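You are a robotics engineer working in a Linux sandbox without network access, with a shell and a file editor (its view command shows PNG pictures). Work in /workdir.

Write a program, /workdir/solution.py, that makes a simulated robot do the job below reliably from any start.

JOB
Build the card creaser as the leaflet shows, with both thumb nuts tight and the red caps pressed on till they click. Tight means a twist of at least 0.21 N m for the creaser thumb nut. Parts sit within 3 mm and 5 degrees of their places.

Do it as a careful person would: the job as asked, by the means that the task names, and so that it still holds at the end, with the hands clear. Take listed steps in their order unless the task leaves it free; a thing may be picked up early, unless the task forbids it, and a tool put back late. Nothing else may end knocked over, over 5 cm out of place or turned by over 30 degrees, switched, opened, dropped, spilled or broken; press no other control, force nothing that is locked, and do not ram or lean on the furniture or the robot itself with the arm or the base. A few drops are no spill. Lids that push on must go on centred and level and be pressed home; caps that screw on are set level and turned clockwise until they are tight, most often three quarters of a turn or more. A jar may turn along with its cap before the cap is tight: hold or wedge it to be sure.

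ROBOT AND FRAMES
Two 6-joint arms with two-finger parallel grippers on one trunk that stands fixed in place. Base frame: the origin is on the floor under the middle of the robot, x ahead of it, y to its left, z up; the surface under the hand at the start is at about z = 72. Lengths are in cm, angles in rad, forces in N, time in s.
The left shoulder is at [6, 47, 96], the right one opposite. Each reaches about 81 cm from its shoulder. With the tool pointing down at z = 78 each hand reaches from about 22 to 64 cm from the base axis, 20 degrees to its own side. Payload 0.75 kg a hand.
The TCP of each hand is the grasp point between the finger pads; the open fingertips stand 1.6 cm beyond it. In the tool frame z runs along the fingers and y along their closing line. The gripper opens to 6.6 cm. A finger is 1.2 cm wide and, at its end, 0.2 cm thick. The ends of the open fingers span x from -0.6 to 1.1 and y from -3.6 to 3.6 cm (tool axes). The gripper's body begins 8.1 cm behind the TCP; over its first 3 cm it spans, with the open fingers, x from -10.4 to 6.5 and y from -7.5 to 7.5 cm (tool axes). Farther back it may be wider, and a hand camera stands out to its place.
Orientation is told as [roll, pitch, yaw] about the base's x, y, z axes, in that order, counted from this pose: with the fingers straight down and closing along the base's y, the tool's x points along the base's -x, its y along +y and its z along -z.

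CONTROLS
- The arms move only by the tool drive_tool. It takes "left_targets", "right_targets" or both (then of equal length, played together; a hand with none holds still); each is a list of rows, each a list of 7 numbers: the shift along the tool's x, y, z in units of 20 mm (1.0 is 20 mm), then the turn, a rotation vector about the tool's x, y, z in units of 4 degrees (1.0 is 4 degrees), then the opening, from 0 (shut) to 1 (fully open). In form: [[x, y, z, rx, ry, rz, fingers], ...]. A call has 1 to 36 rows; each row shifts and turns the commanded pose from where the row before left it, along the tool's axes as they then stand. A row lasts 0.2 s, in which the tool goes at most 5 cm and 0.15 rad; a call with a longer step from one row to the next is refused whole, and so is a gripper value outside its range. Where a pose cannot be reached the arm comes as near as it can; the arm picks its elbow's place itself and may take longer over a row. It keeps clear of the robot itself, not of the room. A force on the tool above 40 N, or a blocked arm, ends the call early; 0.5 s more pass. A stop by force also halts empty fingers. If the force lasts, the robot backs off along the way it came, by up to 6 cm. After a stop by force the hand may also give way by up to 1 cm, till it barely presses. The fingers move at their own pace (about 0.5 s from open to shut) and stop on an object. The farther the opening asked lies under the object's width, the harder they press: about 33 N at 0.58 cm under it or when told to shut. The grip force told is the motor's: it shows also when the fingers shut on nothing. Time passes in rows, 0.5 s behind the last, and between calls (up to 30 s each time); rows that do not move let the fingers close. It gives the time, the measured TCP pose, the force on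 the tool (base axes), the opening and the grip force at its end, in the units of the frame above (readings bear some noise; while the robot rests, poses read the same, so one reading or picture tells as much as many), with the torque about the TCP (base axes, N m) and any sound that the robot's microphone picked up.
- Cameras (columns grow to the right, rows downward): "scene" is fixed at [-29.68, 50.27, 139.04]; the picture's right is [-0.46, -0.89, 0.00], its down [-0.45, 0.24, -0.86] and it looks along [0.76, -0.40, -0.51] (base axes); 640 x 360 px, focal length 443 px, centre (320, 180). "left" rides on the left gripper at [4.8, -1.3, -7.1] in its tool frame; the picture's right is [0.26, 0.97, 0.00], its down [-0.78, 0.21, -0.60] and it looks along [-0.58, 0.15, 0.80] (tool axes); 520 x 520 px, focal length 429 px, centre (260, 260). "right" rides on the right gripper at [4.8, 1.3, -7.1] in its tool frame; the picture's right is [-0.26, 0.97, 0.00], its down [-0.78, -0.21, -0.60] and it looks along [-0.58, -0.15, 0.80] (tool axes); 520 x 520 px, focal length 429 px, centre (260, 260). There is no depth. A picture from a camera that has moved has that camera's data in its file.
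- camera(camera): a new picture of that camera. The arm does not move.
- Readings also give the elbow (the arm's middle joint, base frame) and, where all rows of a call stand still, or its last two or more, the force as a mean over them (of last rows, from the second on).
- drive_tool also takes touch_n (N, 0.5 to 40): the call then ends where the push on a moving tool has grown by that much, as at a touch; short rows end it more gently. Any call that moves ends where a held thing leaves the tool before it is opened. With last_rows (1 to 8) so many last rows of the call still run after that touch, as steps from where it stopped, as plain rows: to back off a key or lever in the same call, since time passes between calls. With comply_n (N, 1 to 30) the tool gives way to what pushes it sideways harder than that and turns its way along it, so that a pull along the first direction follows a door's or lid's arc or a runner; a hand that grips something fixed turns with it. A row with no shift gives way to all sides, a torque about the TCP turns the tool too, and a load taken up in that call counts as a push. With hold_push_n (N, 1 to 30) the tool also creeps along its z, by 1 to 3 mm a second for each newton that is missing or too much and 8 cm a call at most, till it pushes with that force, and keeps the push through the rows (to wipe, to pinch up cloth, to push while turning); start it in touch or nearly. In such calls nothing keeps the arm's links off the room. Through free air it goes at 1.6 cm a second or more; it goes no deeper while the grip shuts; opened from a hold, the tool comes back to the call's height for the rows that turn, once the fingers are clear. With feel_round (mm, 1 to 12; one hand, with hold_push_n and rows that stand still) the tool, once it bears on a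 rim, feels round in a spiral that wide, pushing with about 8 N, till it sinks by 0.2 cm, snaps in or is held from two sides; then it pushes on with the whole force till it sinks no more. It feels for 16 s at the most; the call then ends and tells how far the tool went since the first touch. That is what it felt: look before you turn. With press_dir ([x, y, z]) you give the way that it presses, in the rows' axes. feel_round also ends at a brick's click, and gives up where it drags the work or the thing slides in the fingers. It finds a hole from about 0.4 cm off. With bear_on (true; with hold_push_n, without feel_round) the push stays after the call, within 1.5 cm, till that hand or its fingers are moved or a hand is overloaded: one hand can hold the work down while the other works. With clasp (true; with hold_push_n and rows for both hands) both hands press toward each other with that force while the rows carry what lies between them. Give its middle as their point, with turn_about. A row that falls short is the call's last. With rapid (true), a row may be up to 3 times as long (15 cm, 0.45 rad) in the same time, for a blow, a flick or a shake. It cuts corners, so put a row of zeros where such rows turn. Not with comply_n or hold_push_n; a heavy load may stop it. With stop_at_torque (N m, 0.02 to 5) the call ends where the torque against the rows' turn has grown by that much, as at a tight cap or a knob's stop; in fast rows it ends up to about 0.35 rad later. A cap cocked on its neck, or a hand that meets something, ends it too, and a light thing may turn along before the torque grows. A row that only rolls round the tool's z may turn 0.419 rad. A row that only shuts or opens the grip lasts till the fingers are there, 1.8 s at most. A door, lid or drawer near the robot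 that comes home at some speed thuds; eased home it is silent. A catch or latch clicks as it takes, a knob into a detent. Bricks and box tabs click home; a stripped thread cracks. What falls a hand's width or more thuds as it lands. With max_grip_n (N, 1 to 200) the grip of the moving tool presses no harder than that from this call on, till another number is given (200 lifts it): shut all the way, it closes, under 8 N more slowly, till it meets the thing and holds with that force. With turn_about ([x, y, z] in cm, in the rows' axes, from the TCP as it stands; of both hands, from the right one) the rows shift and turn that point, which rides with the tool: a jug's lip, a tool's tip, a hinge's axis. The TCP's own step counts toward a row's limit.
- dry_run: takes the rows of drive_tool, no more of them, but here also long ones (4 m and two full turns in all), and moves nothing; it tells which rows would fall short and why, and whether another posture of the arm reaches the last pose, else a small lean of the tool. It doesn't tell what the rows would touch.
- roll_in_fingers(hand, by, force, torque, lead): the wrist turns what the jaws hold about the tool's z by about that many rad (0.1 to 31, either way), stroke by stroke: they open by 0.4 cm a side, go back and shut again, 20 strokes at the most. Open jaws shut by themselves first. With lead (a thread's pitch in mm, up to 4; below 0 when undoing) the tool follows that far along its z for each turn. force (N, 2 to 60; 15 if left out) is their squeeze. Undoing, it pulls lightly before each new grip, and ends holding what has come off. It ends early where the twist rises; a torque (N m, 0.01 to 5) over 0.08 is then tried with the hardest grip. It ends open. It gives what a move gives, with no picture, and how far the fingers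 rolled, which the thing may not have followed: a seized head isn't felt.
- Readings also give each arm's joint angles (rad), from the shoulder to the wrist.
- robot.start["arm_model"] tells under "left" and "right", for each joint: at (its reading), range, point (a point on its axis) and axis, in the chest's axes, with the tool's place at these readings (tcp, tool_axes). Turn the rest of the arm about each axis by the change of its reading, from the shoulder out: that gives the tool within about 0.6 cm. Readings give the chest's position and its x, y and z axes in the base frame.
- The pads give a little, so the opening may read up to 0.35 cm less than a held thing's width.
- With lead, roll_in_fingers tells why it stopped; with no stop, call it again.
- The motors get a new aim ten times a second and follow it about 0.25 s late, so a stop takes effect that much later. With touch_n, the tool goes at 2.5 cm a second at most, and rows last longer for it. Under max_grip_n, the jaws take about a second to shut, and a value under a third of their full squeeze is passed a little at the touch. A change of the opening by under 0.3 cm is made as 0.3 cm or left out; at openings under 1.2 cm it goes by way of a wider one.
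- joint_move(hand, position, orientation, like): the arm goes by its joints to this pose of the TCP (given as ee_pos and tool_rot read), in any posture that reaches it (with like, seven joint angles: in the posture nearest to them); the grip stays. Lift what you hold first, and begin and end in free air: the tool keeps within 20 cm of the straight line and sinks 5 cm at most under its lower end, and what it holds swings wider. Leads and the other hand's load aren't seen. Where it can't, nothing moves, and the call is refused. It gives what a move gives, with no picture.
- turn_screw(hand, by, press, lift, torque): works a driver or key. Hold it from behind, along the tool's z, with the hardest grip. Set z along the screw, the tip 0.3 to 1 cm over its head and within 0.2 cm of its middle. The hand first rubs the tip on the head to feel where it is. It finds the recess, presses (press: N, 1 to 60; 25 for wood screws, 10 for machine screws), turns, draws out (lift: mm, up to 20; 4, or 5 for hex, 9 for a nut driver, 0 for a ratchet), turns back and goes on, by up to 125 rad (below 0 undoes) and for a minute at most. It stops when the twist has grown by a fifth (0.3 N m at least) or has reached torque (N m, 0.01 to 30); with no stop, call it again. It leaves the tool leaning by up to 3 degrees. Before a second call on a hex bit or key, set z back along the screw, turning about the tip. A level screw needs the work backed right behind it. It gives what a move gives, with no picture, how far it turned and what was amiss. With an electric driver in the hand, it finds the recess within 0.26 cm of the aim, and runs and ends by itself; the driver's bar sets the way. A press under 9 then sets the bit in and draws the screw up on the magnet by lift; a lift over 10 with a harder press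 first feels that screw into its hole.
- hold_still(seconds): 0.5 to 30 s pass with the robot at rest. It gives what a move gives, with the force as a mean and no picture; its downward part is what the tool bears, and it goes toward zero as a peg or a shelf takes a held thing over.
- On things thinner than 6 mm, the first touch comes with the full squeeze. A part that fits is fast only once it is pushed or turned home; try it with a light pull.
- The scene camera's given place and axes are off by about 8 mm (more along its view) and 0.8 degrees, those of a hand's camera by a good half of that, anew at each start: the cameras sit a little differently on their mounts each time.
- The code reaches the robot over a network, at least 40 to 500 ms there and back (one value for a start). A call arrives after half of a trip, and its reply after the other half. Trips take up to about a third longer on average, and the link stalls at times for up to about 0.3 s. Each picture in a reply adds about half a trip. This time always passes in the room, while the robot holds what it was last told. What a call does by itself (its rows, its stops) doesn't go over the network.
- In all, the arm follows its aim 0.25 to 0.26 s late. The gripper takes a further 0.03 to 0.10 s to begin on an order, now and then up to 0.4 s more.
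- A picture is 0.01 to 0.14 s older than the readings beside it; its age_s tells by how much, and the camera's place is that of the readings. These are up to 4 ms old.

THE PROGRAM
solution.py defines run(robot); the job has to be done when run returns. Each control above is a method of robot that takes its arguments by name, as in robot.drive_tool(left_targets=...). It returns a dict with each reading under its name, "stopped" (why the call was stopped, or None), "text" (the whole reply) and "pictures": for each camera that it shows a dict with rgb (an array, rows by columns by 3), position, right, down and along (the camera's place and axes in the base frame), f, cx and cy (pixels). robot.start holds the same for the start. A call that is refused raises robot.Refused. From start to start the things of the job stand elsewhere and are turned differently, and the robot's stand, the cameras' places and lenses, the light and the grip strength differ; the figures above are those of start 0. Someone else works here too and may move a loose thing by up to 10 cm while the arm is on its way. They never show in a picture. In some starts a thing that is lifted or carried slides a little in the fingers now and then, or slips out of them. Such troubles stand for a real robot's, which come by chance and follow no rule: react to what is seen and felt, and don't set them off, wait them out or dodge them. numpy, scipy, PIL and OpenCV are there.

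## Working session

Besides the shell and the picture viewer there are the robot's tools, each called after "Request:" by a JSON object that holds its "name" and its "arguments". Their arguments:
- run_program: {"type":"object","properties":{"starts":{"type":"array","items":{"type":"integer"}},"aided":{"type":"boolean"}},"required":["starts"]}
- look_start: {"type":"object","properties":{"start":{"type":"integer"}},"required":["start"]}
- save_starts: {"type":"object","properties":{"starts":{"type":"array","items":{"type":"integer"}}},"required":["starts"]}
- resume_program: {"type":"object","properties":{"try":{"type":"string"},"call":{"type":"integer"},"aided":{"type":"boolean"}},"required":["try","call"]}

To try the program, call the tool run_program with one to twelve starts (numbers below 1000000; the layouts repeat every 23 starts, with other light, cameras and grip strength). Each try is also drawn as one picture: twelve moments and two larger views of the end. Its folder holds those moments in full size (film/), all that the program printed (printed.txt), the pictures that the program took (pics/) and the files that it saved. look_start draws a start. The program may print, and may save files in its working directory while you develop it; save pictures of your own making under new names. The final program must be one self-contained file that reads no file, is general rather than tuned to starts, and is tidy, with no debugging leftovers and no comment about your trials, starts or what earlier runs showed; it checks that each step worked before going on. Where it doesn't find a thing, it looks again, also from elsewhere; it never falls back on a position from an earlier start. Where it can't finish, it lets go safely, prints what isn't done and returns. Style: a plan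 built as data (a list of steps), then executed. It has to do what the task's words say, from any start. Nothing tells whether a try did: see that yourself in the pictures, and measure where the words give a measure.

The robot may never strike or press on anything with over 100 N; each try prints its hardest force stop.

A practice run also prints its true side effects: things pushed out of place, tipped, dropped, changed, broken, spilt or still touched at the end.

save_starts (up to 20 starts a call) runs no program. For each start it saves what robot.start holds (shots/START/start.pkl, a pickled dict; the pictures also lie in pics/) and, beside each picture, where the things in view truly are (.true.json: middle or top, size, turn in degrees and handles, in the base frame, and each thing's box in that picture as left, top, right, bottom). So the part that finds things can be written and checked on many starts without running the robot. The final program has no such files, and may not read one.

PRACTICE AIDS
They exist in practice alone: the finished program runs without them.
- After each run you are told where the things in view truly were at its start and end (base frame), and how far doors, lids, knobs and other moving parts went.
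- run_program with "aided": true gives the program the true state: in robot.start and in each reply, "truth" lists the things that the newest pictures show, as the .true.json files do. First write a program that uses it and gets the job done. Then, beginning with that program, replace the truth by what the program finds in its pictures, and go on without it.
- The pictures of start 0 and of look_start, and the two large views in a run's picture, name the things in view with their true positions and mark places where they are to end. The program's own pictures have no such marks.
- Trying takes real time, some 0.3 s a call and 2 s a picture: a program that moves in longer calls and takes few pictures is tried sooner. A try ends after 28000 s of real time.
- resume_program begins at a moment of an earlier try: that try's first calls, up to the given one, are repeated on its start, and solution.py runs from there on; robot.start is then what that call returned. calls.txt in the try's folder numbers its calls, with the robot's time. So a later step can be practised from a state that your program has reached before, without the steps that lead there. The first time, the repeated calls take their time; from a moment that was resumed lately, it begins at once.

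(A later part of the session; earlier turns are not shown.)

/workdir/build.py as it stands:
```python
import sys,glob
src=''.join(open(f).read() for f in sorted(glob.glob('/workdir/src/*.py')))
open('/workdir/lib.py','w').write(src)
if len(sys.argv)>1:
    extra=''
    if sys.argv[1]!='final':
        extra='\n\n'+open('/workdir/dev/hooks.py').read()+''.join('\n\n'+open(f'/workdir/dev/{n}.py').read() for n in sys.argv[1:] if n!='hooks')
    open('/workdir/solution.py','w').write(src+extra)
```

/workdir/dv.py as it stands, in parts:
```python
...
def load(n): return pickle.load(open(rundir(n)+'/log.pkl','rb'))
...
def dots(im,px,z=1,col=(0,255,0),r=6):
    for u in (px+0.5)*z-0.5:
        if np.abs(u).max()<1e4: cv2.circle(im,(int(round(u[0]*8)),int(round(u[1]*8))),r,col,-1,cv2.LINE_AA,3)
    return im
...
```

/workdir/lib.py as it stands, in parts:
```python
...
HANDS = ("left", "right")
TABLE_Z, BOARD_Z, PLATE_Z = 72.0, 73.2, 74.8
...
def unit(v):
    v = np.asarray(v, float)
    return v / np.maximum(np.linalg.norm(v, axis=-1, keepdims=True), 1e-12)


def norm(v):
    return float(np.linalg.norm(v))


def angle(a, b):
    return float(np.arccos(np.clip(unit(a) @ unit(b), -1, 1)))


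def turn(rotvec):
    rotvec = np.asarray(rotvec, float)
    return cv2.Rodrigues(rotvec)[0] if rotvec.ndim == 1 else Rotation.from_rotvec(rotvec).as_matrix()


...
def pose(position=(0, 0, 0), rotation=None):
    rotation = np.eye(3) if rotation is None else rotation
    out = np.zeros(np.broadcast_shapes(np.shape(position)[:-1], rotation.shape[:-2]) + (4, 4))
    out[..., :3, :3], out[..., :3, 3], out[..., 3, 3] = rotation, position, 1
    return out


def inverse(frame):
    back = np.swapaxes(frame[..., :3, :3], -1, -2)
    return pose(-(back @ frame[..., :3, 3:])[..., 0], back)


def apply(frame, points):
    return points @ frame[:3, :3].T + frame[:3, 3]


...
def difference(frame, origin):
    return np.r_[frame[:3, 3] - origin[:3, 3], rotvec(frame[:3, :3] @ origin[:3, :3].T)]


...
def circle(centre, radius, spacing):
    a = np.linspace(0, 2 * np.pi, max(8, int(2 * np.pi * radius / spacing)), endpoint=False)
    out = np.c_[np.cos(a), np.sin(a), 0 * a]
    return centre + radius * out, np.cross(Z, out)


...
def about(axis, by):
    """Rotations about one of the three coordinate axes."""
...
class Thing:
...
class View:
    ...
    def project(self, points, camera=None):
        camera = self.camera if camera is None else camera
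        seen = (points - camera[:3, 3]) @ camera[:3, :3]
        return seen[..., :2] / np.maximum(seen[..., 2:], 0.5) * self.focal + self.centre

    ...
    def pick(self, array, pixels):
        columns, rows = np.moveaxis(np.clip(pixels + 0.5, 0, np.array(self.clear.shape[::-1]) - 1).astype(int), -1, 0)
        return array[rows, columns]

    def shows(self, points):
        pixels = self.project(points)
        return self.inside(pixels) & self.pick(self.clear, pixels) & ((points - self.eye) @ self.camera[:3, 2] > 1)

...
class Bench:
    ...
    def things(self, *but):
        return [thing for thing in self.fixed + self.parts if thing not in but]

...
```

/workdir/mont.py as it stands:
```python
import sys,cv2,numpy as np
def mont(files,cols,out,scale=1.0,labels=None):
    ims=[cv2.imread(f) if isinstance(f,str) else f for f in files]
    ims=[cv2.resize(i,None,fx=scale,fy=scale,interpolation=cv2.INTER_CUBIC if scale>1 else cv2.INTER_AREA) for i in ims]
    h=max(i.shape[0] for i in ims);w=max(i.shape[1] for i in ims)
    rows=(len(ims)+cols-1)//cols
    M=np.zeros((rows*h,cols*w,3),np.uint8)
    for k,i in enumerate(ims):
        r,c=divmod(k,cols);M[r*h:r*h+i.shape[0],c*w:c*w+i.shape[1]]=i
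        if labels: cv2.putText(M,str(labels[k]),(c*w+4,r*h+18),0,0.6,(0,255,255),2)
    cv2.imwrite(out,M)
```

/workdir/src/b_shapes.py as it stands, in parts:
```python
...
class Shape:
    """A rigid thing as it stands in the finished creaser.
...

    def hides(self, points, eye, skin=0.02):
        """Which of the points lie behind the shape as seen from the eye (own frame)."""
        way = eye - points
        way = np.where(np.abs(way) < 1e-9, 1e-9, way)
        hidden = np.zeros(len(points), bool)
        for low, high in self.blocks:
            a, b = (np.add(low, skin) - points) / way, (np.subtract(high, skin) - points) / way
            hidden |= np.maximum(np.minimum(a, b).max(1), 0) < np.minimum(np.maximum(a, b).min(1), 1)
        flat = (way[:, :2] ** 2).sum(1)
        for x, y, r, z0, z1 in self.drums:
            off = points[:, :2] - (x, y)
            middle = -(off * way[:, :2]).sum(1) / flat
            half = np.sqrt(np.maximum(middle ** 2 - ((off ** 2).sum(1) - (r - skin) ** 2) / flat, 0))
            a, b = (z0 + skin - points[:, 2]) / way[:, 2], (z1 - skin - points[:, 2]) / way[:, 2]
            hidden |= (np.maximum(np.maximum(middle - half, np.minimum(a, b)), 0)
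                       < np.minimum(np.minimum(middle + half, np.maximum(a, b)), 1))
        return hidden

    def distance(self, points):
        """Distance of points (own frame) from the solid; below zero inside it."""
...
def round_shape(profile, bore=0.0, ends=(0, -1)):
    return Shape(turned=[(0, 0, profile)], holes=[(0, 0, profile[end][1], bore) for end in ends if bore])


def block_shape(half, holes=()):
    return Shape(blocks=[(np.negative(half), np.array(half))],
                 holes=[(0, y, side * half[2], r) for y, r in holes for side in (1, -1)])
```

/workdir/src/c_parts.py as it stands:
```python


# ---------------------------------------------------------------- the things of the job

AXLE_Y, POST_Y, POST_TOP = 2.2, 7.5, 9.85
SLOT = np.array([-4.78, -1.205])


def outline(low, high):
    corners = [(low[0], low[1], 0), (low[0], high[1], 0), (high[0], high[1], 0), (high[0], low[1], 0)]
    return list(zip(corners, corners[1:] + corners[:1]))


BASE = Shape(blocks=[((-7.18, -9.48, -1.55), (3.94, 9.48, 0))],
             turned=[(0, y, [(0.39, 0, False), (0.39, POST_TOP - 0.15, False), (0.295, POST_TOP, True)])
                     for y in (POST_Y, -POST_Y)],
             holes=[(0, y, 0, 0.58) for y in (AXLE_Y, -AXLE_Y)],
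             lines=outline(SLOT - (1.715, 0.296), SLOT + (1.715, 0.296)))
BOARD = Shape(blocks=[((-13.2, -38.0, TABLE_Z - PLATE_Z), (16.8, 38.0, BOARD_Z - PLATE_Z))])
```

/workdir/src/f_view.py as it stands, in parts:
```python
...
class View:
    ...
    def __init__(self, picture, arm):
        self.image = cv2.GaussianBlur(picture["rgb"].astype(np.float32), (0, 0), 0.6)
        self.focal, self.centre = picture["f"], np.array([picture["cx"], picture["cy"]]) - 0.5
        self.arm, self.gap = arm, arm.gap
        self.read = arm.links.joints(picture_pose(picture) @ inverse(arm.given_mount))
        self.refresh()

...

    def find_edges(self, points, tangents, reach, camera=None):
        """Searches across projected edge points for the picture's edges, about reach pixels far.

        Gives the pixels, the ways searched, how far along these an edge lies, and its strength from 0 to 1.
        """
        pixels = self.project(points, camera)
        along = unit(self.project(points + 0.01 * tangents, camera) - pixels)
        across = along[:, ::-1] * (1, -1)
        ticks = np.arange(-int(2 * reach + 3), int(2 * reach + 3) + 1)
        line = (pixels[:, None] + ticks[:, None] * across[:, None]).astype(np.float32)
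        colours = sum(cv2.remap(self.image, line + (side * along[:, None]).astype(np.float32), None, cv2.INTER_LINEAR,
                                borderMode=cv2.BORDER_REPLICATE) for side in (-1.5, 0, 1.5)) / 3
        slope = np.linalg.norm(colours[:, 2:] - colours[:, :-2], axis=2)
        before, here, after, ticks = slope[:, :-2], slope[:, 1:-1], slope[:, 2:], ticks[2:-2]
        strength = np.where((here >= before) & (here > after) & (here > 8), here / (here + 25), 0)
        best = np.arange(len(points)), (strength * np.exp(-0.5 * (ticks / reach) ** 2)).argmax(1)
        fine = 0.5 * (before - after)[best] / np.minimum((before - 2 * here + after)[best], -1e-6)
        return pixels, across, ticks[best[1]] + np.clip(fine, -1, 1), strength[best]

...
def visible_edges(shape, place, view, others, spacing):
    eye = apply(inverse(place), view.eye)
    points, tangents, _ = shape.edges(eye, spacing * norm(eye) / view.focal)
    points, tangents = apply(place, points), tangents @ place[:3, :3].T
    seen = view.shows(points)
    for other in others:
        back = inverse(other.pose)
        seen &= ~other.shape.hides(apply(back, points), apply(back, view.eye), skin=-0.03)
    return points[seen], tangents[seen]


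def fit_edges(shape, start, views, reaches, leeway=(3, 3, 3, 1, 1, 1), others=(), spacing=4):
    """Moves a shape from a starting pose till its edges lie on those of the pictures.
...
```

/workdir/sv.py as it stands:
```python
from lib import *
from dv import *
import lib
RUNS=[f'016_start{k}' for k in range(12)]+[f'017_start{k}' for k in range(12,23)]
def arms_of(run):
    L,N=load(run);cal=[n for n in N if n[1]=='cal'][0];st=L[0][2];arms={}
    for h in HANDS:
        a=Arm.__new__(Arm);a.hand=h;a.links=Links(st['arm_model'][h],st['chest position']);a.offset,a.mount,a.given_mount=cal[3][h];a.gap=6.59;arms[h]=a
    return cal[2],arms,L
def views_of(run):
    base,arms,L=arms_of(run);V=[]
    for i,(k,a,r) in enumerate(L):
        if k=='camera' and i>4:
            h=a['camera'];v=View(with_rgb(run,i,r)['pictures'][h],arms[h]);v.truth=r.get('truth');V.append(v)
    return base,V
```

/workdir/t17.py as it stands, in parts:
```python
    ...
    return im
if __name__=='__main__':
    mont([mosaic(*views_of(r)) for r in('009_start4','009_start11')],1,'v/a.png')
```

```bash
cd /workdir; cat > t19.py <<'E'
from sv import *
import pickle
T=pickle.load(open('truth.pkl','rb'))
out={}
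for run in RUNS[::2]:
    base,V=views_of(run)
    ax=[t for t in T[run] if 'axle' in t['name']][0]['centre']
    W=base@inverse(pose((ax[0]-10.6,ax[1]+18.55,74.8)))
    g=apply(base,np.array(list(itertools.product(np.arange(-12,16,1.),np.arange(-37,37,1.),[-1.6]))))
    for h in HANDS:
        vs=[v for v in V if v.arm.hand==h]
        b=np.median(np.vstack([v.pick(v.image,v.project(g))[v.shows(g)] for v in vs]),0)
        if run==RUNS[0] or run==RUNS[4]: print(np.array([np.median(v.pick(v.image,v.project(g))[v.shows(g)],0)/b for v in vs]).T.round(2))
        for t in T[run]:
            n=t['name'].split()[-1]
            if t['tilt']>0: continue
            c=np.array(t['centre']);r={'wheel':1.9,'ring':1.0,'sleeve':.85,'nut':1.05,'plate':1.1}.get(n)
            if r is None: continue
            p=apply(W,circle(c+Z*t['size'][2]/2,r,0.3)[0])
            for v in vs:
                if v.shows(p).all() and unit(v.eye-p[0])[2]>0.6: out.setdefault(n,[]).append(np.median(v.pick(v.image,v.project(p)),0)/b)
        out.setdefault('board',[]).extend(np.vstack([v.pick(v.image,v.project(g))[v.shows(g)] for v in vs])[::50]/b)
for n,c in out.items():
    c=np.log(np.array(c)+0.05);f=np.c_[c.mean(1),c[:,0]-c[:,1],c[:,1]-c[:,2]]
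    print(n,len(c));print(np.percentile(f,[5,25,50,75,95],axis=0).T.round(2))
E
python3 t19.py
```

```text
[[0.98 0.91 0.97 1.09 0.81 1.08 0.88 1.07 1.11 1.03 0.99 0.98]
 [0.98 0.93 0.99 1.09 0.87 1.07 0.89 1.05 1.1  1.02 0.98 0.97]
 [0.98 0.94 1.06 1.13 0.89 1.1  0.96 1.08 1.07 0.93 0.87 0.88]]
[[0.96 1.05 1.01 0.95 1.11 1.01 0.94 1.05 0.84 0.98 1.02 1.2  1.13]
 [0.95 1.04 1.02 0.96 1.11 1.01 0.97 1.04 0.87 0.96 1.   1.17 1.11]
 [0.92 1.01 1.03 1.   1.11 1.   1.05 1.12 0.94 0.97 0.92 1.   0.94]]
[[0.94 0.95 0.8  0.92 0.87 1.37 1.   1.17 1.01 0.99 1.04 1.01]
 [0.91 0.95 0.98 0.91 0.95 1.29 1.05 1.11 0.96 0.99 1.05 1.02]
 [0.87 0.95 1.03 0.94 0.95 1.31 1.23 1.15 0.99 0.95 0.94 0.92]]
[[0.99 1.02 0.82 0.98 1.01 1.05 0.92 1.   0.92 1.04 1.08 1.16 1.18]
 [1.   1.03 0.85 0.97 0.99 1.07 0.98 0.98 0.95 1.02 1.03 1.16 1.17]
 [0.95 0.99 0.86 1.03 1.05 1.07 1.08 1.08 0.95 1.01 0.95 0.98 0.98]]
wheel 174
[[-0.45 -0.19 -0.09 -0.03  0.1 ]
 [-0.82 -0.75 -0.68 -0.62 -0.52]
 [-0.79 -0.77 -0.74 -0.71 -0.67]]
ring 252
[[ 0.25  0.47  0.61  0.72  0.79]
 [-0.23 -0.21 -0.19 -0.18 -0.16]
 [-0.22 -0.19 -0.18 -0.16 -0.15]]
board 5533
[[-0.57 -0.12  0.02  0.17  0.35]
 [-0.3  -0.14 -0.02  0.    0.08]
 [-0.31 -0.13  0.14  0.17  0.24]]
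sleeve 86
[[-0.6  -0.46 -0.38 -0.29 -0.22]
 [-0.24 -0.23 -0.22 -0.21 -0.17]
 [-0.28 -0.26 -0.25 -0.22 -0.17]]
plate 67
[[-0.22 -0.15 -0.07 -0.01  0.05]
 [ 0.34  0.36  0.38  0.4   0.41]
 [ 0.32  0.37  0.41  0.46  0.55]]
nut 57
[[-0.55 -0.36 -0.2  -0.05  0.34]
 [-0.06 -0.02  0.02  0.03  0.05]
 [ 0.51  0.63  0.73  0.81  0.89]]
```

```bash
cd /workdir; ls runs/008_start0/pics | head -40; python3 - <<'E'
from mont import mont
import glob
fs=sorted(glob.glob('runs/008_start0/pics/*.png'))
fs=[f for f in fs if not f.split('/')[-1].startswith('000')]
print(len(fs))
mont(fs[:12],4,'v/a.png',0.9,labels=[f.split('/')[-1] for f in fs])
E
```

```text
000_left.json
000_left.png
000_right.json
000_right.png
000_scene.json
000_scene.png
005_right.json
005_right.png
009_right.json
009_right.png
012_right.json
012_right.png
016_right.json
016_right.png
020_right.json
020_right.png
023_right.json
023_right.png
027_right.json
027_right.png
031_right.json
031_right.png
034_right.json
034_right.png
038_right.json
038_right.png
042_right.json
042_right.png
047_left.json
047_left.png
051_left.json
051_left.png
054_left.json
054_left.png
058_left.json
058_left.png
062_left.json
062_left.png
066_left.json
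066_left.png
18
```

View /workdir/v/a.png

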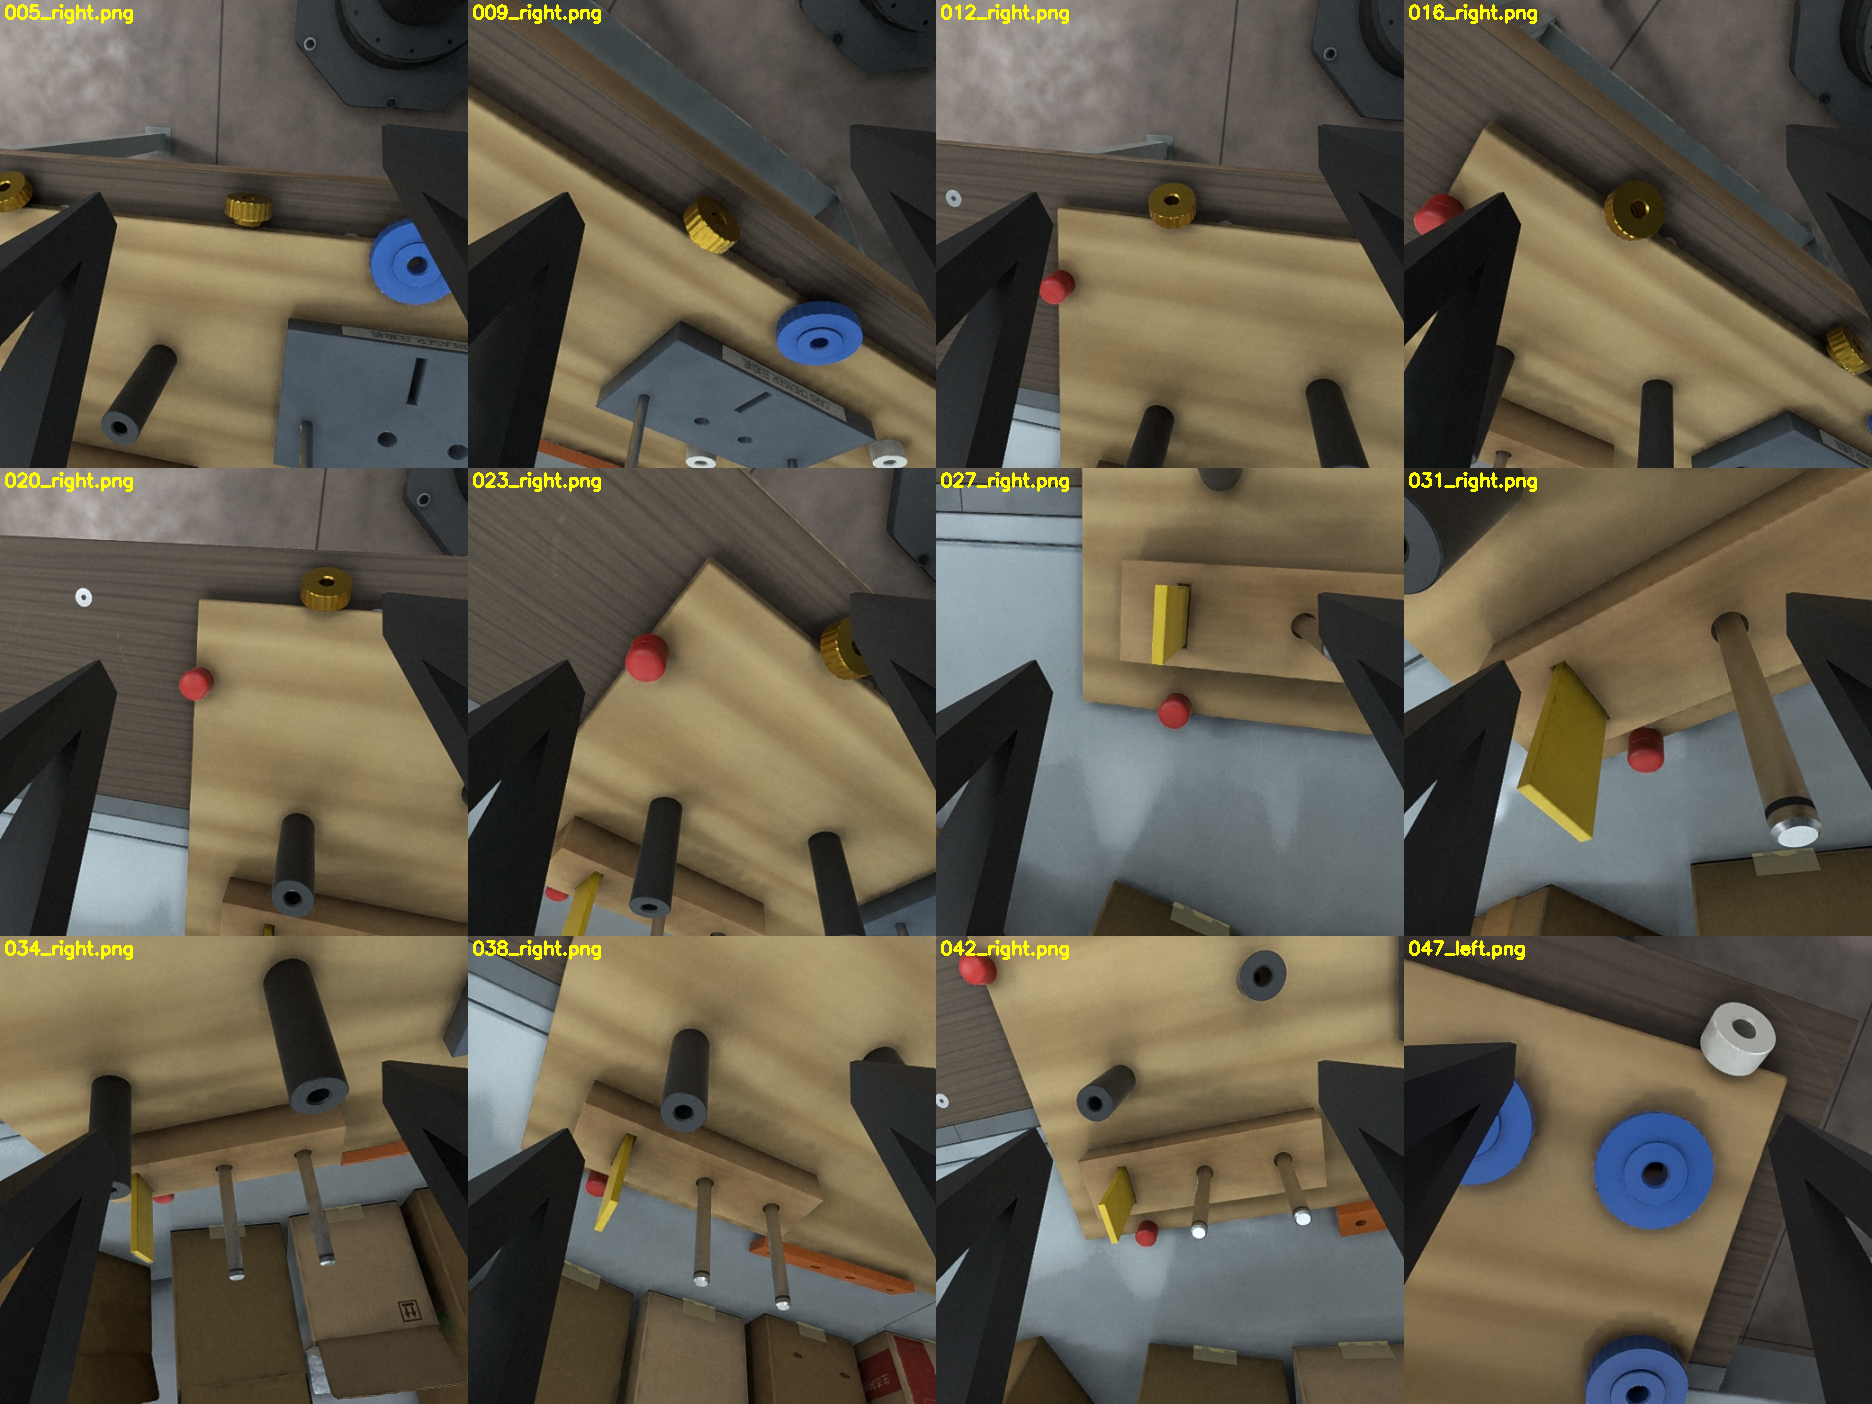

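```bash
cd /workdir; cat >> src/c_parts.py <<'E'


@dataclass(eq=False)
class Kind:
    """A sort of part. Its tone is the log of brightness, red/green and green/blue, counted from the base's colour."""
    name: str
    count: int
    shape: Shape
    tone: tuple
    spread: tuple
    reversible: bool = True


AXLE = Kind("axle", 2, Shape(turned=[(0, 0, [(0.5, -5.25, True), (0.5, 4.56, True), (0.5, 4.84, True),
                                             (0.5, 5.05, True), (0.33, 5.25, True)])]), (0, 0.2, 0.3), (1, 1, 1), False)
WHEEL = Kind("wheel", 5, round_shape([(1.355, -0.7, True), (1.355, -0.5, True), (2.6, -0.5, True), (2.6, 0.5, True),
                                      (1.355, 0.5, True), (1.355, 0.7, True)], 0.55), (-0.1, -0.42, -0.45), (0.6, 0.17, 0.15))
RING = Kind("ring", 5, round_shape([(1.4, -0.7, True), (1.4, 0.7, True)], 0.55), (0.75, 0.1, 0.12), (0.3, 0.07, 0.07))
SLEEVE = Kind("sleeve", 2, round_shape([(1.2, -3.55, True), (1.2, 3.55, True)], 0.5), (-0.7, 0.1, 0.1), (0.45, 0.09, 0.1))
BRIDGE = Kind("bridge", 1, block_shape((1.7, 9.2, 0.5), [(-POST_Y, 0.55), (-AXLE_Y, 0.58), (AXLE_Y, 0.58), (POST_Y, 0.55)]),
              (-0.05, 0.7, 0.75), (0.5, 0.13, 0.22))
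CAP = Kind("cap", 2, round_shape([(0.97, -0.85, True), (0.97, 0.6, False), (0.9, 0.78, False), (0.72, 0.85, False)], 0.5, (0,)),
           (-0.2, 1.25, 0.12), (0.5, 0.3, 0.16), False)
NUT = Kind("nut", 2, round_shape([(0.85, -0.8, True), (0.85, -0.3, True), (1.47, -0.3, True), (1.47, 0.8, True)], 0.5),
           (-0.2, 0.36, 1.1), (0.7, 0.13, 0.3), False)
GUIDE = Kind("guide", 1, block_shape((1.6, 0.25, 4.0)), (0.1, 0.22, 1.2), (0.6, 0.1, 0.3))
LOOSE_KINDS = (WHEEL, RING, BRIDGE, CAP, NUT, SLEEVE)
E
cat > src/h_find.py <<'E'


# ---------------------------------------------------------------- finding parts

@dataclass(eq=False)
class Part:
    kind: Kind
    pose: np.ndarray
    score: float = 0.0

    @property
    def shape(self):
        return self.kind.shape

    @property
    def centre(self):
        return self.pose[:3, 3]

    @property
    def axis(self):
        return self.pose[:3, 2]


def rests(kind):
    """The heights of its middle and the rotations in which a part may lie about."""
    half = kind.shape.half
    if kind is GUIDE:
        return [(BOARD_Z + 6.5, about(2, np.radians(np.arange(0, 180, 15))))]
    if kind is BRIDGE:
        return [(BOARD_Z + half[2], about(2, np.radians(np.arange(0, 180, 5))))]
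    lying = about(2, np.radians(np.arange(0, 180, 15))) @ about(1, np.pi / 2)
    return [(BOARD_Z + 1.5 * half[2], np.eye(3)[None]), (TABLE_Z + 1.6 * half[0], lying)]


def colour_seeds(kind, views, low, high):
    """Poses between two corners at which the views agree on a patch of the part's colour and outline, the best first."""
    seeds, step = [], 0.4
    for z, rotations in rests(kind):
        ground = np.stack(np.broadcast_arrays(np.arange(low[0], high[0], step)[:, None], np.arange(low[1], high[1], step), z), -1)
        votes, weights = 0, 1e-5
        for view in views:
            sight = view.eye - ground
            weight = view.shows(ground) * sight[..., 2] ** 2 / (sight ** 2).sum(-1) ** 2
            votes, weights = votes + weight * view.pick(view.likeness(kind), view.project(ground)), weights + weight
        likeness, matches = (votes / weights).astype(np.float32), []
        for rotation in rotations:
            size = int(norm(kind.shape.half) / step) + 4
            patch = np.zeros((2 * size + 1,) * 2, np.uint8)
            corners = (kind.shape.corners @ rotation.T)[:, 1::-1] / step * 0.9 + size
            cv2.fillConvexPoly(patch, cv2.convexHull(np.round(corners).astype(np.int32)), 1)
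            rim = cv2.dilate(patch, np.ones((7, 7))) - cv2.dilate(patch, np.ones((3, 3)))
            matches.append(cv2.filter2D(likeness, -1, patch / patch.sum() - rim / rim.sum(), borderType=cv2.BORDER_CONSTANT))
        match, best = np.max(matches, 0), np.argmax(matches, 0)
        for cell in zip(*np.nonzero((match >= cv2.dilate(match, np.ones((7, 7)))) & (match > 0.08))):
            seeds.append((match[cell], pose(ground[cell], rotations[best[cell]])))
    return [place for _, place in sorted(seeds, key=lambda seed: -seed[0])]


def best_views(views, point, count):
    """The nearest and steepest views of a point, from sides as different as can be."""
    views, chosen = [view for view in views if view.shows(point)], []
    while views and len(chosen) < count:
        def worth(view):
            sight = view.eye - point
            apart = min([angle(sight, other.eye - point) for other in chosen] + [0.6])
            return (0.2 + apart) * (0.3 + unit(sight)[2]) / norm(sight) * view.shows(point + circle(0, 1.5, 1)[0]).mean()
        chosen.append(max(views, key=worth))
        views.remove(chosen[-1])
    return chosen


def stand_on(ground, shape, rotation, point):
    """The pose in which a shape, let down over a point, first meets the table or one of the ground's blocks."""
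    corners = shape.corners @ rotation.T
    corners = np.vstack([corners, *((corners + np.roll(corners[::-1], k, 0)) / 2 for k in range(2))]) + (*point[:2], 0)
    return pose((*point[:2], (floor_under(ground, corners) - corners[:, 2]).max()), rotation)


def floor_under(ground, points):
    heights = np.full(points.shape[:-1], TABLE_Z)
    for thing in ground:
        own = apply(inverse(thing.pose), points)
        for low, high in thing.shape.blocks:
            over = ((own[..., :2] > low[:2]) & (own[..., :2] < high[:2])).all(-1)
            heights = np.where(over, np.maximum(heights, thing.pose[2, 3] + high[2]), heights)
    return heights


def ways_to_lie(kind, seed, ground):
    """Starting poses for a fit: as the seed has it, leaning from a step in the ground, and each of these upside down."""
    centre, half = seed[:3, 3], kind.shape.half
    around = circle(np.zeros(3), half.max(), half.max() / 3)[0]
    downhill = -(floor_under(ground, centre + around) - TABLE_Z) @ around
    starts = [stand_on(ground, kind.shape, seed[:3, :3], centre)]
    if norm(downhill) > 0.1 and kind is not SLEEVE:
        lean = np.cross(Z, unit(downhill)) * min(0.75, 1.4 / half.max())
        upright = seed[:3, :3] if kind is BRIDGE else np.eye(3)
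        starts.append(pose((*centre[:2], BOARD_Z + 0.3), turn(lean) @ upright))
    return starts if kind.reversible else starts + [start @ pose(rotation=about(0, np.pi)) for start in starts]


def colour_match(kind, place, views, others):
    """How much of what the views show at the part's place has its colour."""
    points, likeness = apply(place, 0.8 * kind.shape.corners), []
    for view in views:
        likeness += list(view.pick(view.likeness(kind), view.project(points[view.sees(points, others)])))
    return float(np.mean(likeness)) if likeness else 0.0


def fit_part(kind, starts, views, others):
    """The part that fits the views best from one of the starting poses; its score is about 1 when all agrees."""
    parts = []
    fits = [fit_edges(kind.shape, start, views, (9, 6, 4, 3, 2, 1.5, 1), (1, 1, 0.6, 0.3, 0.3, 0.3), others) for start in starts]
    for fit in fits:
        edges = 0.4 + (fit.support - 0.4) * fit.count / max(1, *(other.count for other in fits))
        parts.append(Part(kind, fit.pose, edges * min(1, colour_match(kind, fit.pose, views, others) / 0.4)))
    return max(parts, key=lambda part: part.score)


def find_parts(kind, views, low, high, ground, others, count):
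    """Up to count parts of a kind between two corners, apart from the things already known."""
    found = []
    for seed in colour_seeds(kind, views, low, high)[:3 * count + 4]:
        chosen = best_views(views, seed[:3, 3], 3)
        found.append(fit_part(kind, ways_to_lie(kind, seed, ground), chosen, others))
    parts = []
    for part in sorted(found, key=lambda part: -part.score):
        if all(other.shape.distance(apply(inverse(other.pose), part.centre)) > 0.2 for other in parts + others):
            parts.append(part)
    return parts
E
python3 - <<'E'
import re
s=open('/workdir/src/f_view.py').read()
s=s.replace('''        self.arm, self.gap = arm, arm.gap
''','''        self.arm, self.gap, self.likenesses = arm, arm.gap, {}
''')
s=s.replace('''    def find_edges(self''','''    def sees(self, points, others):
        """Which of the points show in the picture and aren't hidden by other things."""
        seen = self.shows(points)
        for other in others:
            back = inverse(other.pose)
            own, eye = apply(back, points), apply(back, self.eye)
            if len(own) and other.shape.may_hide(own, eye):
                seen &= ~other.shape.hides(own, eye, skin=-0.03)
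        return seen

    def likeness(self, kind):
        """For each pixel, how like the kind's colour it is, from 0 to 1."""
        if kind not in self.likenesses:
            colours = np.log(self.image / self.arm.grey + 0.05)
            tones = colours @ np.array([[1 / 3, 1, 0], [1 / 3, -1, 1], [1 / 3, 0, -1]], np.float32)
            self.likenesses[kind] = np.exp(-0.5 * (((tones - kind.tone) / kind.spread) ** 2).sum(-1)).astype(np.float16)
        return self.likenesses[kind]

    def find_edges(self''')
s=s.replace('''    seen = view.shows(points)
    for other in others:
        back = inverse(other.pose)
        seen &= ~other.shape.hides(apply(back, points), apply(back, view.eye), skin=-0.03)
''','''    seen = view.sees(points, others)
''')
open('/workdir/src/f_view.py','w').write(s)
s=open('/workdir/src/b_shapes.py').read()
s=s.replace('''    def hides(self''','''    def may_hide(self, points, eye):
        """A quick test: does the shape come near the lines of sight to the points at all?"""
        middle = points.mean(0)
        nearest = middle + np.clip(-middle @ (eye - middle) / norm(eye - middle) ** 2, 0, 1) * (eye - middle)
        return norm(nearest) < norm(self.half) + np.linalg.norm(points - middle, axis=1).max()

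    def hides(self''')
open('/workdir/src/b_shapes.py','w').write(s)
E
python3 build.py
cat >> sv.py <<'E'
def prep(run):
    base,V=views_of(run)
    gb=apply(base,np.array(list(itertools.product(np.arange(-6,3,1.),np.arange(-8,8,1.),[0]))))
    for h in HANDS:
        vs=[v for v in V if v.arm.hand==h]
        vs[0].arm.grey=np.median(np.vstack([v.pick(v.image,v.project(gb))[v.shows(gb)] for v in vs]),0)
    return base,V
def crop(v,part,size=110,z=2,draw=True):
    u=v.project(part.centre);r=int(max(18,1.25*norm(part.shape.half)*v.focal/norm(v.eye-part.centre)));z=size/r
    M=np.array([[z,0,size-z*u[0]],[0,z,size-z*u[1]]])
    im=cv2.warpAffine(np.clip(v.image[...,::-1],0,255).astype(np.uint8),M,(2*size,2*size),flags=cv2.INTER_CUBIC)
    if draw:
        p,_=lib.visible_edges(part.shape,part.pose,v,(),4);q=v.project(p)*z+M[:,2]
        dots(im,q,1,(0,255,0),8)
    return im
E
cat > t20.py <<'E'
from sv import *
import sys,time,pickle
T=pickle.load(open('truth.pkl','rb'))
def one(run):
    base,V=prep(run);t0=time.time()
    ax=[t for t in T[run] if 'axle' in t['name']][0]['centre']
    W=base@inverse(pose((ax[0]-10.6,ax[1]+18.55,74.8)))
    ground=[Thing(BOARD,base),Thing(BASE,base)];s=run
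    res={}
    for kind in LOOSE_KINDS:
        P=find_parts(kind,V,base[:2,3]+(-22,-54),base[:2,3]+(28,54),ground,ground,kind.count)
        res[kind.name]=[(p.pose,p.score) for p in P]
        tr=[t for t in T[run] if t['name'].split()[-1]=={'bridge':'plate'}.get(kind.name,kind.name)]
        s+=f'\n  {kind.name}:'
        for p in P[:kind.count+1]:
            s+=f' {p.score:.2f}'
            if tr:
                d=[norm(apply(W,np.array(t['centre']))-p.centre) for t in tr];k=np.argmin(d);tilt=np.degrees(angle(p.axis,Z))
                if kind.reversible: tilt=min(tilt,180-tilt)
                if d[k]>0.5 or abs(tilt-tr[k]['tilt'])>8: s+=f'({d[k]:.1f},{tilt:.0f}/{tr[k]["tilt"]})'
            else: s+=f'[{np.degrees(angle(p.axis,Z)):.0f}]'
    return s+f' t={time.time()-t0:.0f}',res
if __name__=='__main__':
    from multiprocessing import Pool
    runs=[RUNS[int(a)] for a in sys.argv[1:]] or RUNS
    R={}
    with Pool(2) as p:
        for run,(s,res) in zip(runs,p.imap(one,runs)): print(s.replace('\n  ',' | '),flush=True);R[run]=res
    pickle.dump(R,open('found.pkl','wb'))
E
OMP_NUM_THREADS=1 OPENBLAS_NUM_THREADS=1 python3 t20.py 0 1 2 3 8 11
```

```text
016_start0 | wheel: 0.77 0.75 0.73 0.69 0.67 0.21(1.9,89/0) | ring: 0.91 0.89 0.88 0.78 0.73 0.36(25.9,5/0) | bridge: 0.55(1.0,4/22) | cap: 0.58[4] 0.55[0] 0.15[7] | nut: 0.64[90] 0.50[51] 0.40[91] | sleeve: 0.67 0.53 0.32(19.8,13/0) t=7
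016_start1 | wheel: 0.73 0.73 0.73 0.59 0.57 0.25(1.5,85/0) | ring: 0.90 0.89 0.88 0.81 0.71 0.47(65.0,84/0) | bridge: 0.85 0.18(7.0,6/0) | cap: 0.57[5] 0.50[5] 0.16[8] | nut: 0.63[90] 0.57[1] 0.31[92] | sleeve: 0.53 0.19(36.6,88/0) 0.14(29.7,8/90) t=7
016_start2 | wheel: 0.79 0.77 0.77 0.77 0.71 0.25(1.5,85/0) | ring: 0.87 0.86 0.84 0.81 0.43(26.5,81/0) 0.35 | bridge: 0.81 0.14(6.8,5/0) | cap: 0.56[1] 0.55[176] | nut: 0.67 0.58(16.9,1/0) 0.19(21.7,93/0) | sleeve: 0.75 0.71 0.36(43.0,25/0) t=7
016_start3 | wheel: 0.82 0.76 0.72 0.71 0.63 0.20(2.3,82/0) | ring: 0.89 0.89 0.85 0.81 0.77 0.39(46.6,82/0) | bridge: 0.15(6.5,20/0) | cap: 0.68[2] 0.60[4] | nut: 0.72 0.59(34.2,26/0) 0.40(25.7,87/0) | sleeve: 0.31(42.9,90/0) 0.24(39.1,84/0) 0.18(22.7,82/0) t=7
016_start8 | wheel: 0.75 0.65 0.61 0.56 0.54 0.22(1.7,87/0) | ring: 0.76 0.60 0.60 0.60 0.38(53.2,79/90) 0.27(27.2,76/0) | bridge: 0.74 | cap: 0.67[1] 0.67[1] | nut: 0.67 0.63 0.27(8.4,91/0) | sleeve: 0.77 0.40(1.2,84/90) 0.26(22.4,11/0) t=6
016_start11 | wheel: 0.74 0.72 0.71 0.68 0.63 0.17(2.1,86/0) | ring: 0.88 0.80 0.78 0.72 0.46 0.43(34.8,77/90) | bridge: 0.05(9.5,22/0) 0.00(8.5,9/0) | cap: 0.64[101] 0.58[2] | nut: 0.68 0.52(0.6,89/90) 0.28(9.5,86/0) | sleeve: 0.76 0.32(17.5,6/0) 0.31(36.3,3/0) t=7
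```

```bash
cd /workdir; cat > t21.py <<'E'
from sv import *
import sys,pickle
T=pickle.load(open('truth.pkl','rb'))
K={k.name:k for k in LOOSE_KINDS}
ims=[];labs=[]
for k,name,sel in [(3,'sleeve',None),(3,'plate',None),(11,'plate',None),(11,'sleeve',90),(1,'sleeve',90),(8,'sleeve',90),(8,'ring',90),(2,'ring',90)]:
    run=RUNS[k];base,V=prep(run)
    ax=[t for t in T[run] if 'axle' in t['name']][0]['centre']
    W=base@inverse(pose((ax[0]-10.6,ax[1]+18.55,74.8)))
    kind=K[{'plate':'bridge'}.get(name,name)]
    for t in T[run]:
        if t['name'].split()[-1]==name and (sel is None or t['tilt']==sel):
            c=apply(W,np.array(t['centre']))
            for v in best_views(V,c,2):
                p=Part(kind,pose(c));ims.append(crop(v,p,draw=False))
                im=v.image;v.image=np.repeat(v.likeness(kind)[...,None].astype(np.float32)*255,3,2);ims.append(crop(v,p,draw=False));v.image=im
                tone=np.log(v.pick(v.image,v.project(c+(0,0.8,0)))/v.arm.grey+.05)
                labs+=[f'{k} {name}',f'{tone.mean():.2f} {tone[0]-tone[1]:.2f} {tone[1]-tone[2]:.2f}']
mont(ims,8,'v/a.png',labels=labs)
E
python3 t21.py
```

```text
(no output)
```

View /workdir/v/a.png

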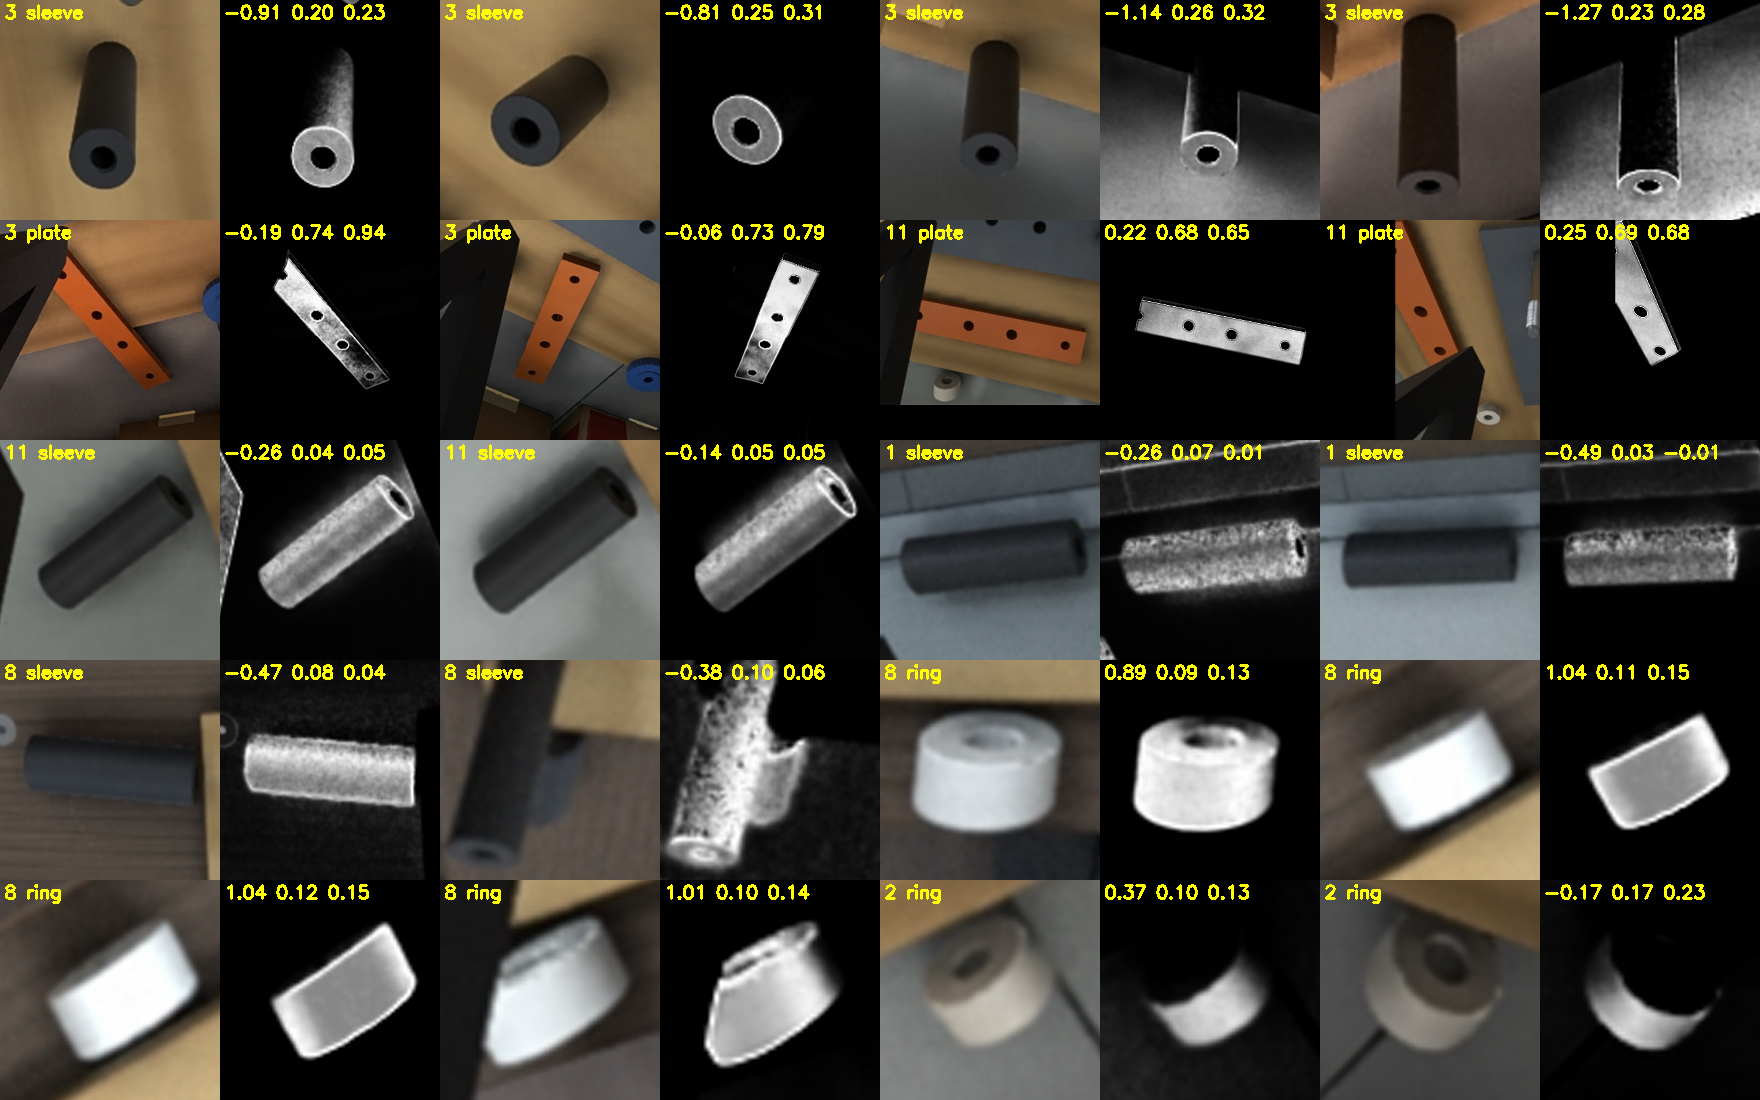

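```bash
cd /workdir; cat > t22.py <<'E'
from sv import *
base,V=prep(RUNS[11]);ground=[Thing(BOARD,base),Thing(BASE,base)]
S=colour_seeds(BRIDGE,V,base[:2,3]+(-22,-54),base[:2,3]+(28,54))
for s in S[:4]:
    print(difference(s,base))
    for st in ways_to_lie(BRIDGE,s,ground):
        vs=best_views(V,s[:3,3],3)
        f=fit_edges(BRIDGE.shape,st,vs,(9,6,4,3,2,1.5,1),(1,1,.6,.3,.3,.3),ground);print('   ',difference(st,base),difference(f.pose,base),f.support,f.count,colour_match(BRIDGE,f.pose,vs,ground))
E
python3 t22.py
```

```text
[11.2 -0.8 -1.1  0.   0.  -0. ]
    [11.2 -0.8 -1.1  0.   0.  -0. ] [11.029 -1.011 -1.441 -0.01  -0.015 -0.003] 0.7505427369949418 392 0.6474609375
    [11.2   -0.8   -1.3   -0.     0.152 -0.   ] [11.029 -1.011 -1.442 -0.01  -0.014 -0.003] 0.75057099259923 392 0.6474609375
[16.     5.6   -1.1    0.     0.     1.483]
    [16.     5.6   -1.1    0.     0.     1.483] [16.21   6.404 -1.453 -0.032  0.062  1.565] 0.0861927191158474 401 0.049285888671875
    [16.     5.6   -1.3    0.113  0.123  1.48 ] [16.867  6.484 -1.401 -0.217  0.376  1.584] 0.07209724207071491 464 0.29345703125
[ 6.     5.6   -1.1    0.     0.     1.658]
    [6.    5.6   0.5   0.    0.    1.658] [5.466 5.907 0.939 0.042 0.01  1.584] 0.09165207399499846 763 0.0007524490356445312
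    [ 6.     5.6   -1.3    0.079  0.152  1.654] [ 6.058  5.826 -0.904  0.062  0.167  1.701] 0.06792974659980063 495 0.0005812644958496094
```

```bash
cd /workdir; cat > t23.py <<'E'
from sv import *
import pickle
R=pickle.load(open('found.pkl','rb'));K={k.name:k for k in LOOSE_KINDS}
ims=[]
for k in (1,8,11):
    run=RUNS[k];base,V=prep(run);ground=[Thing(BOARD,base),Thing(BASE,base)]
    S=colour_seeds(BRIDGE,V,base[:2,3]+(-22,-54),base[:2,3]+(28,54))
    vs=best_views(V,S[0][:3,3],4)
    p=fit_part(BRIDGE,ways_to_lie(BRIDGE,S[0],ground),vs,ground);print(difference(p.pose,base),p.score)
    ims+=[crop(v,p,230) for v in vs]
mont(ims,4,'v/a.png')
E
python3 t23.py
```

```text
[10.977 -0.929 -1.341 -0.007 -0.015  0.002] 0.804069286345945
[17.474 -6.439 -1.424  0.106  0.1    1.692] 0.7355369880380355
[11.02  -1.02  -1.425 -0.005 -0.012 -0.002] 0.7753385384531014
```

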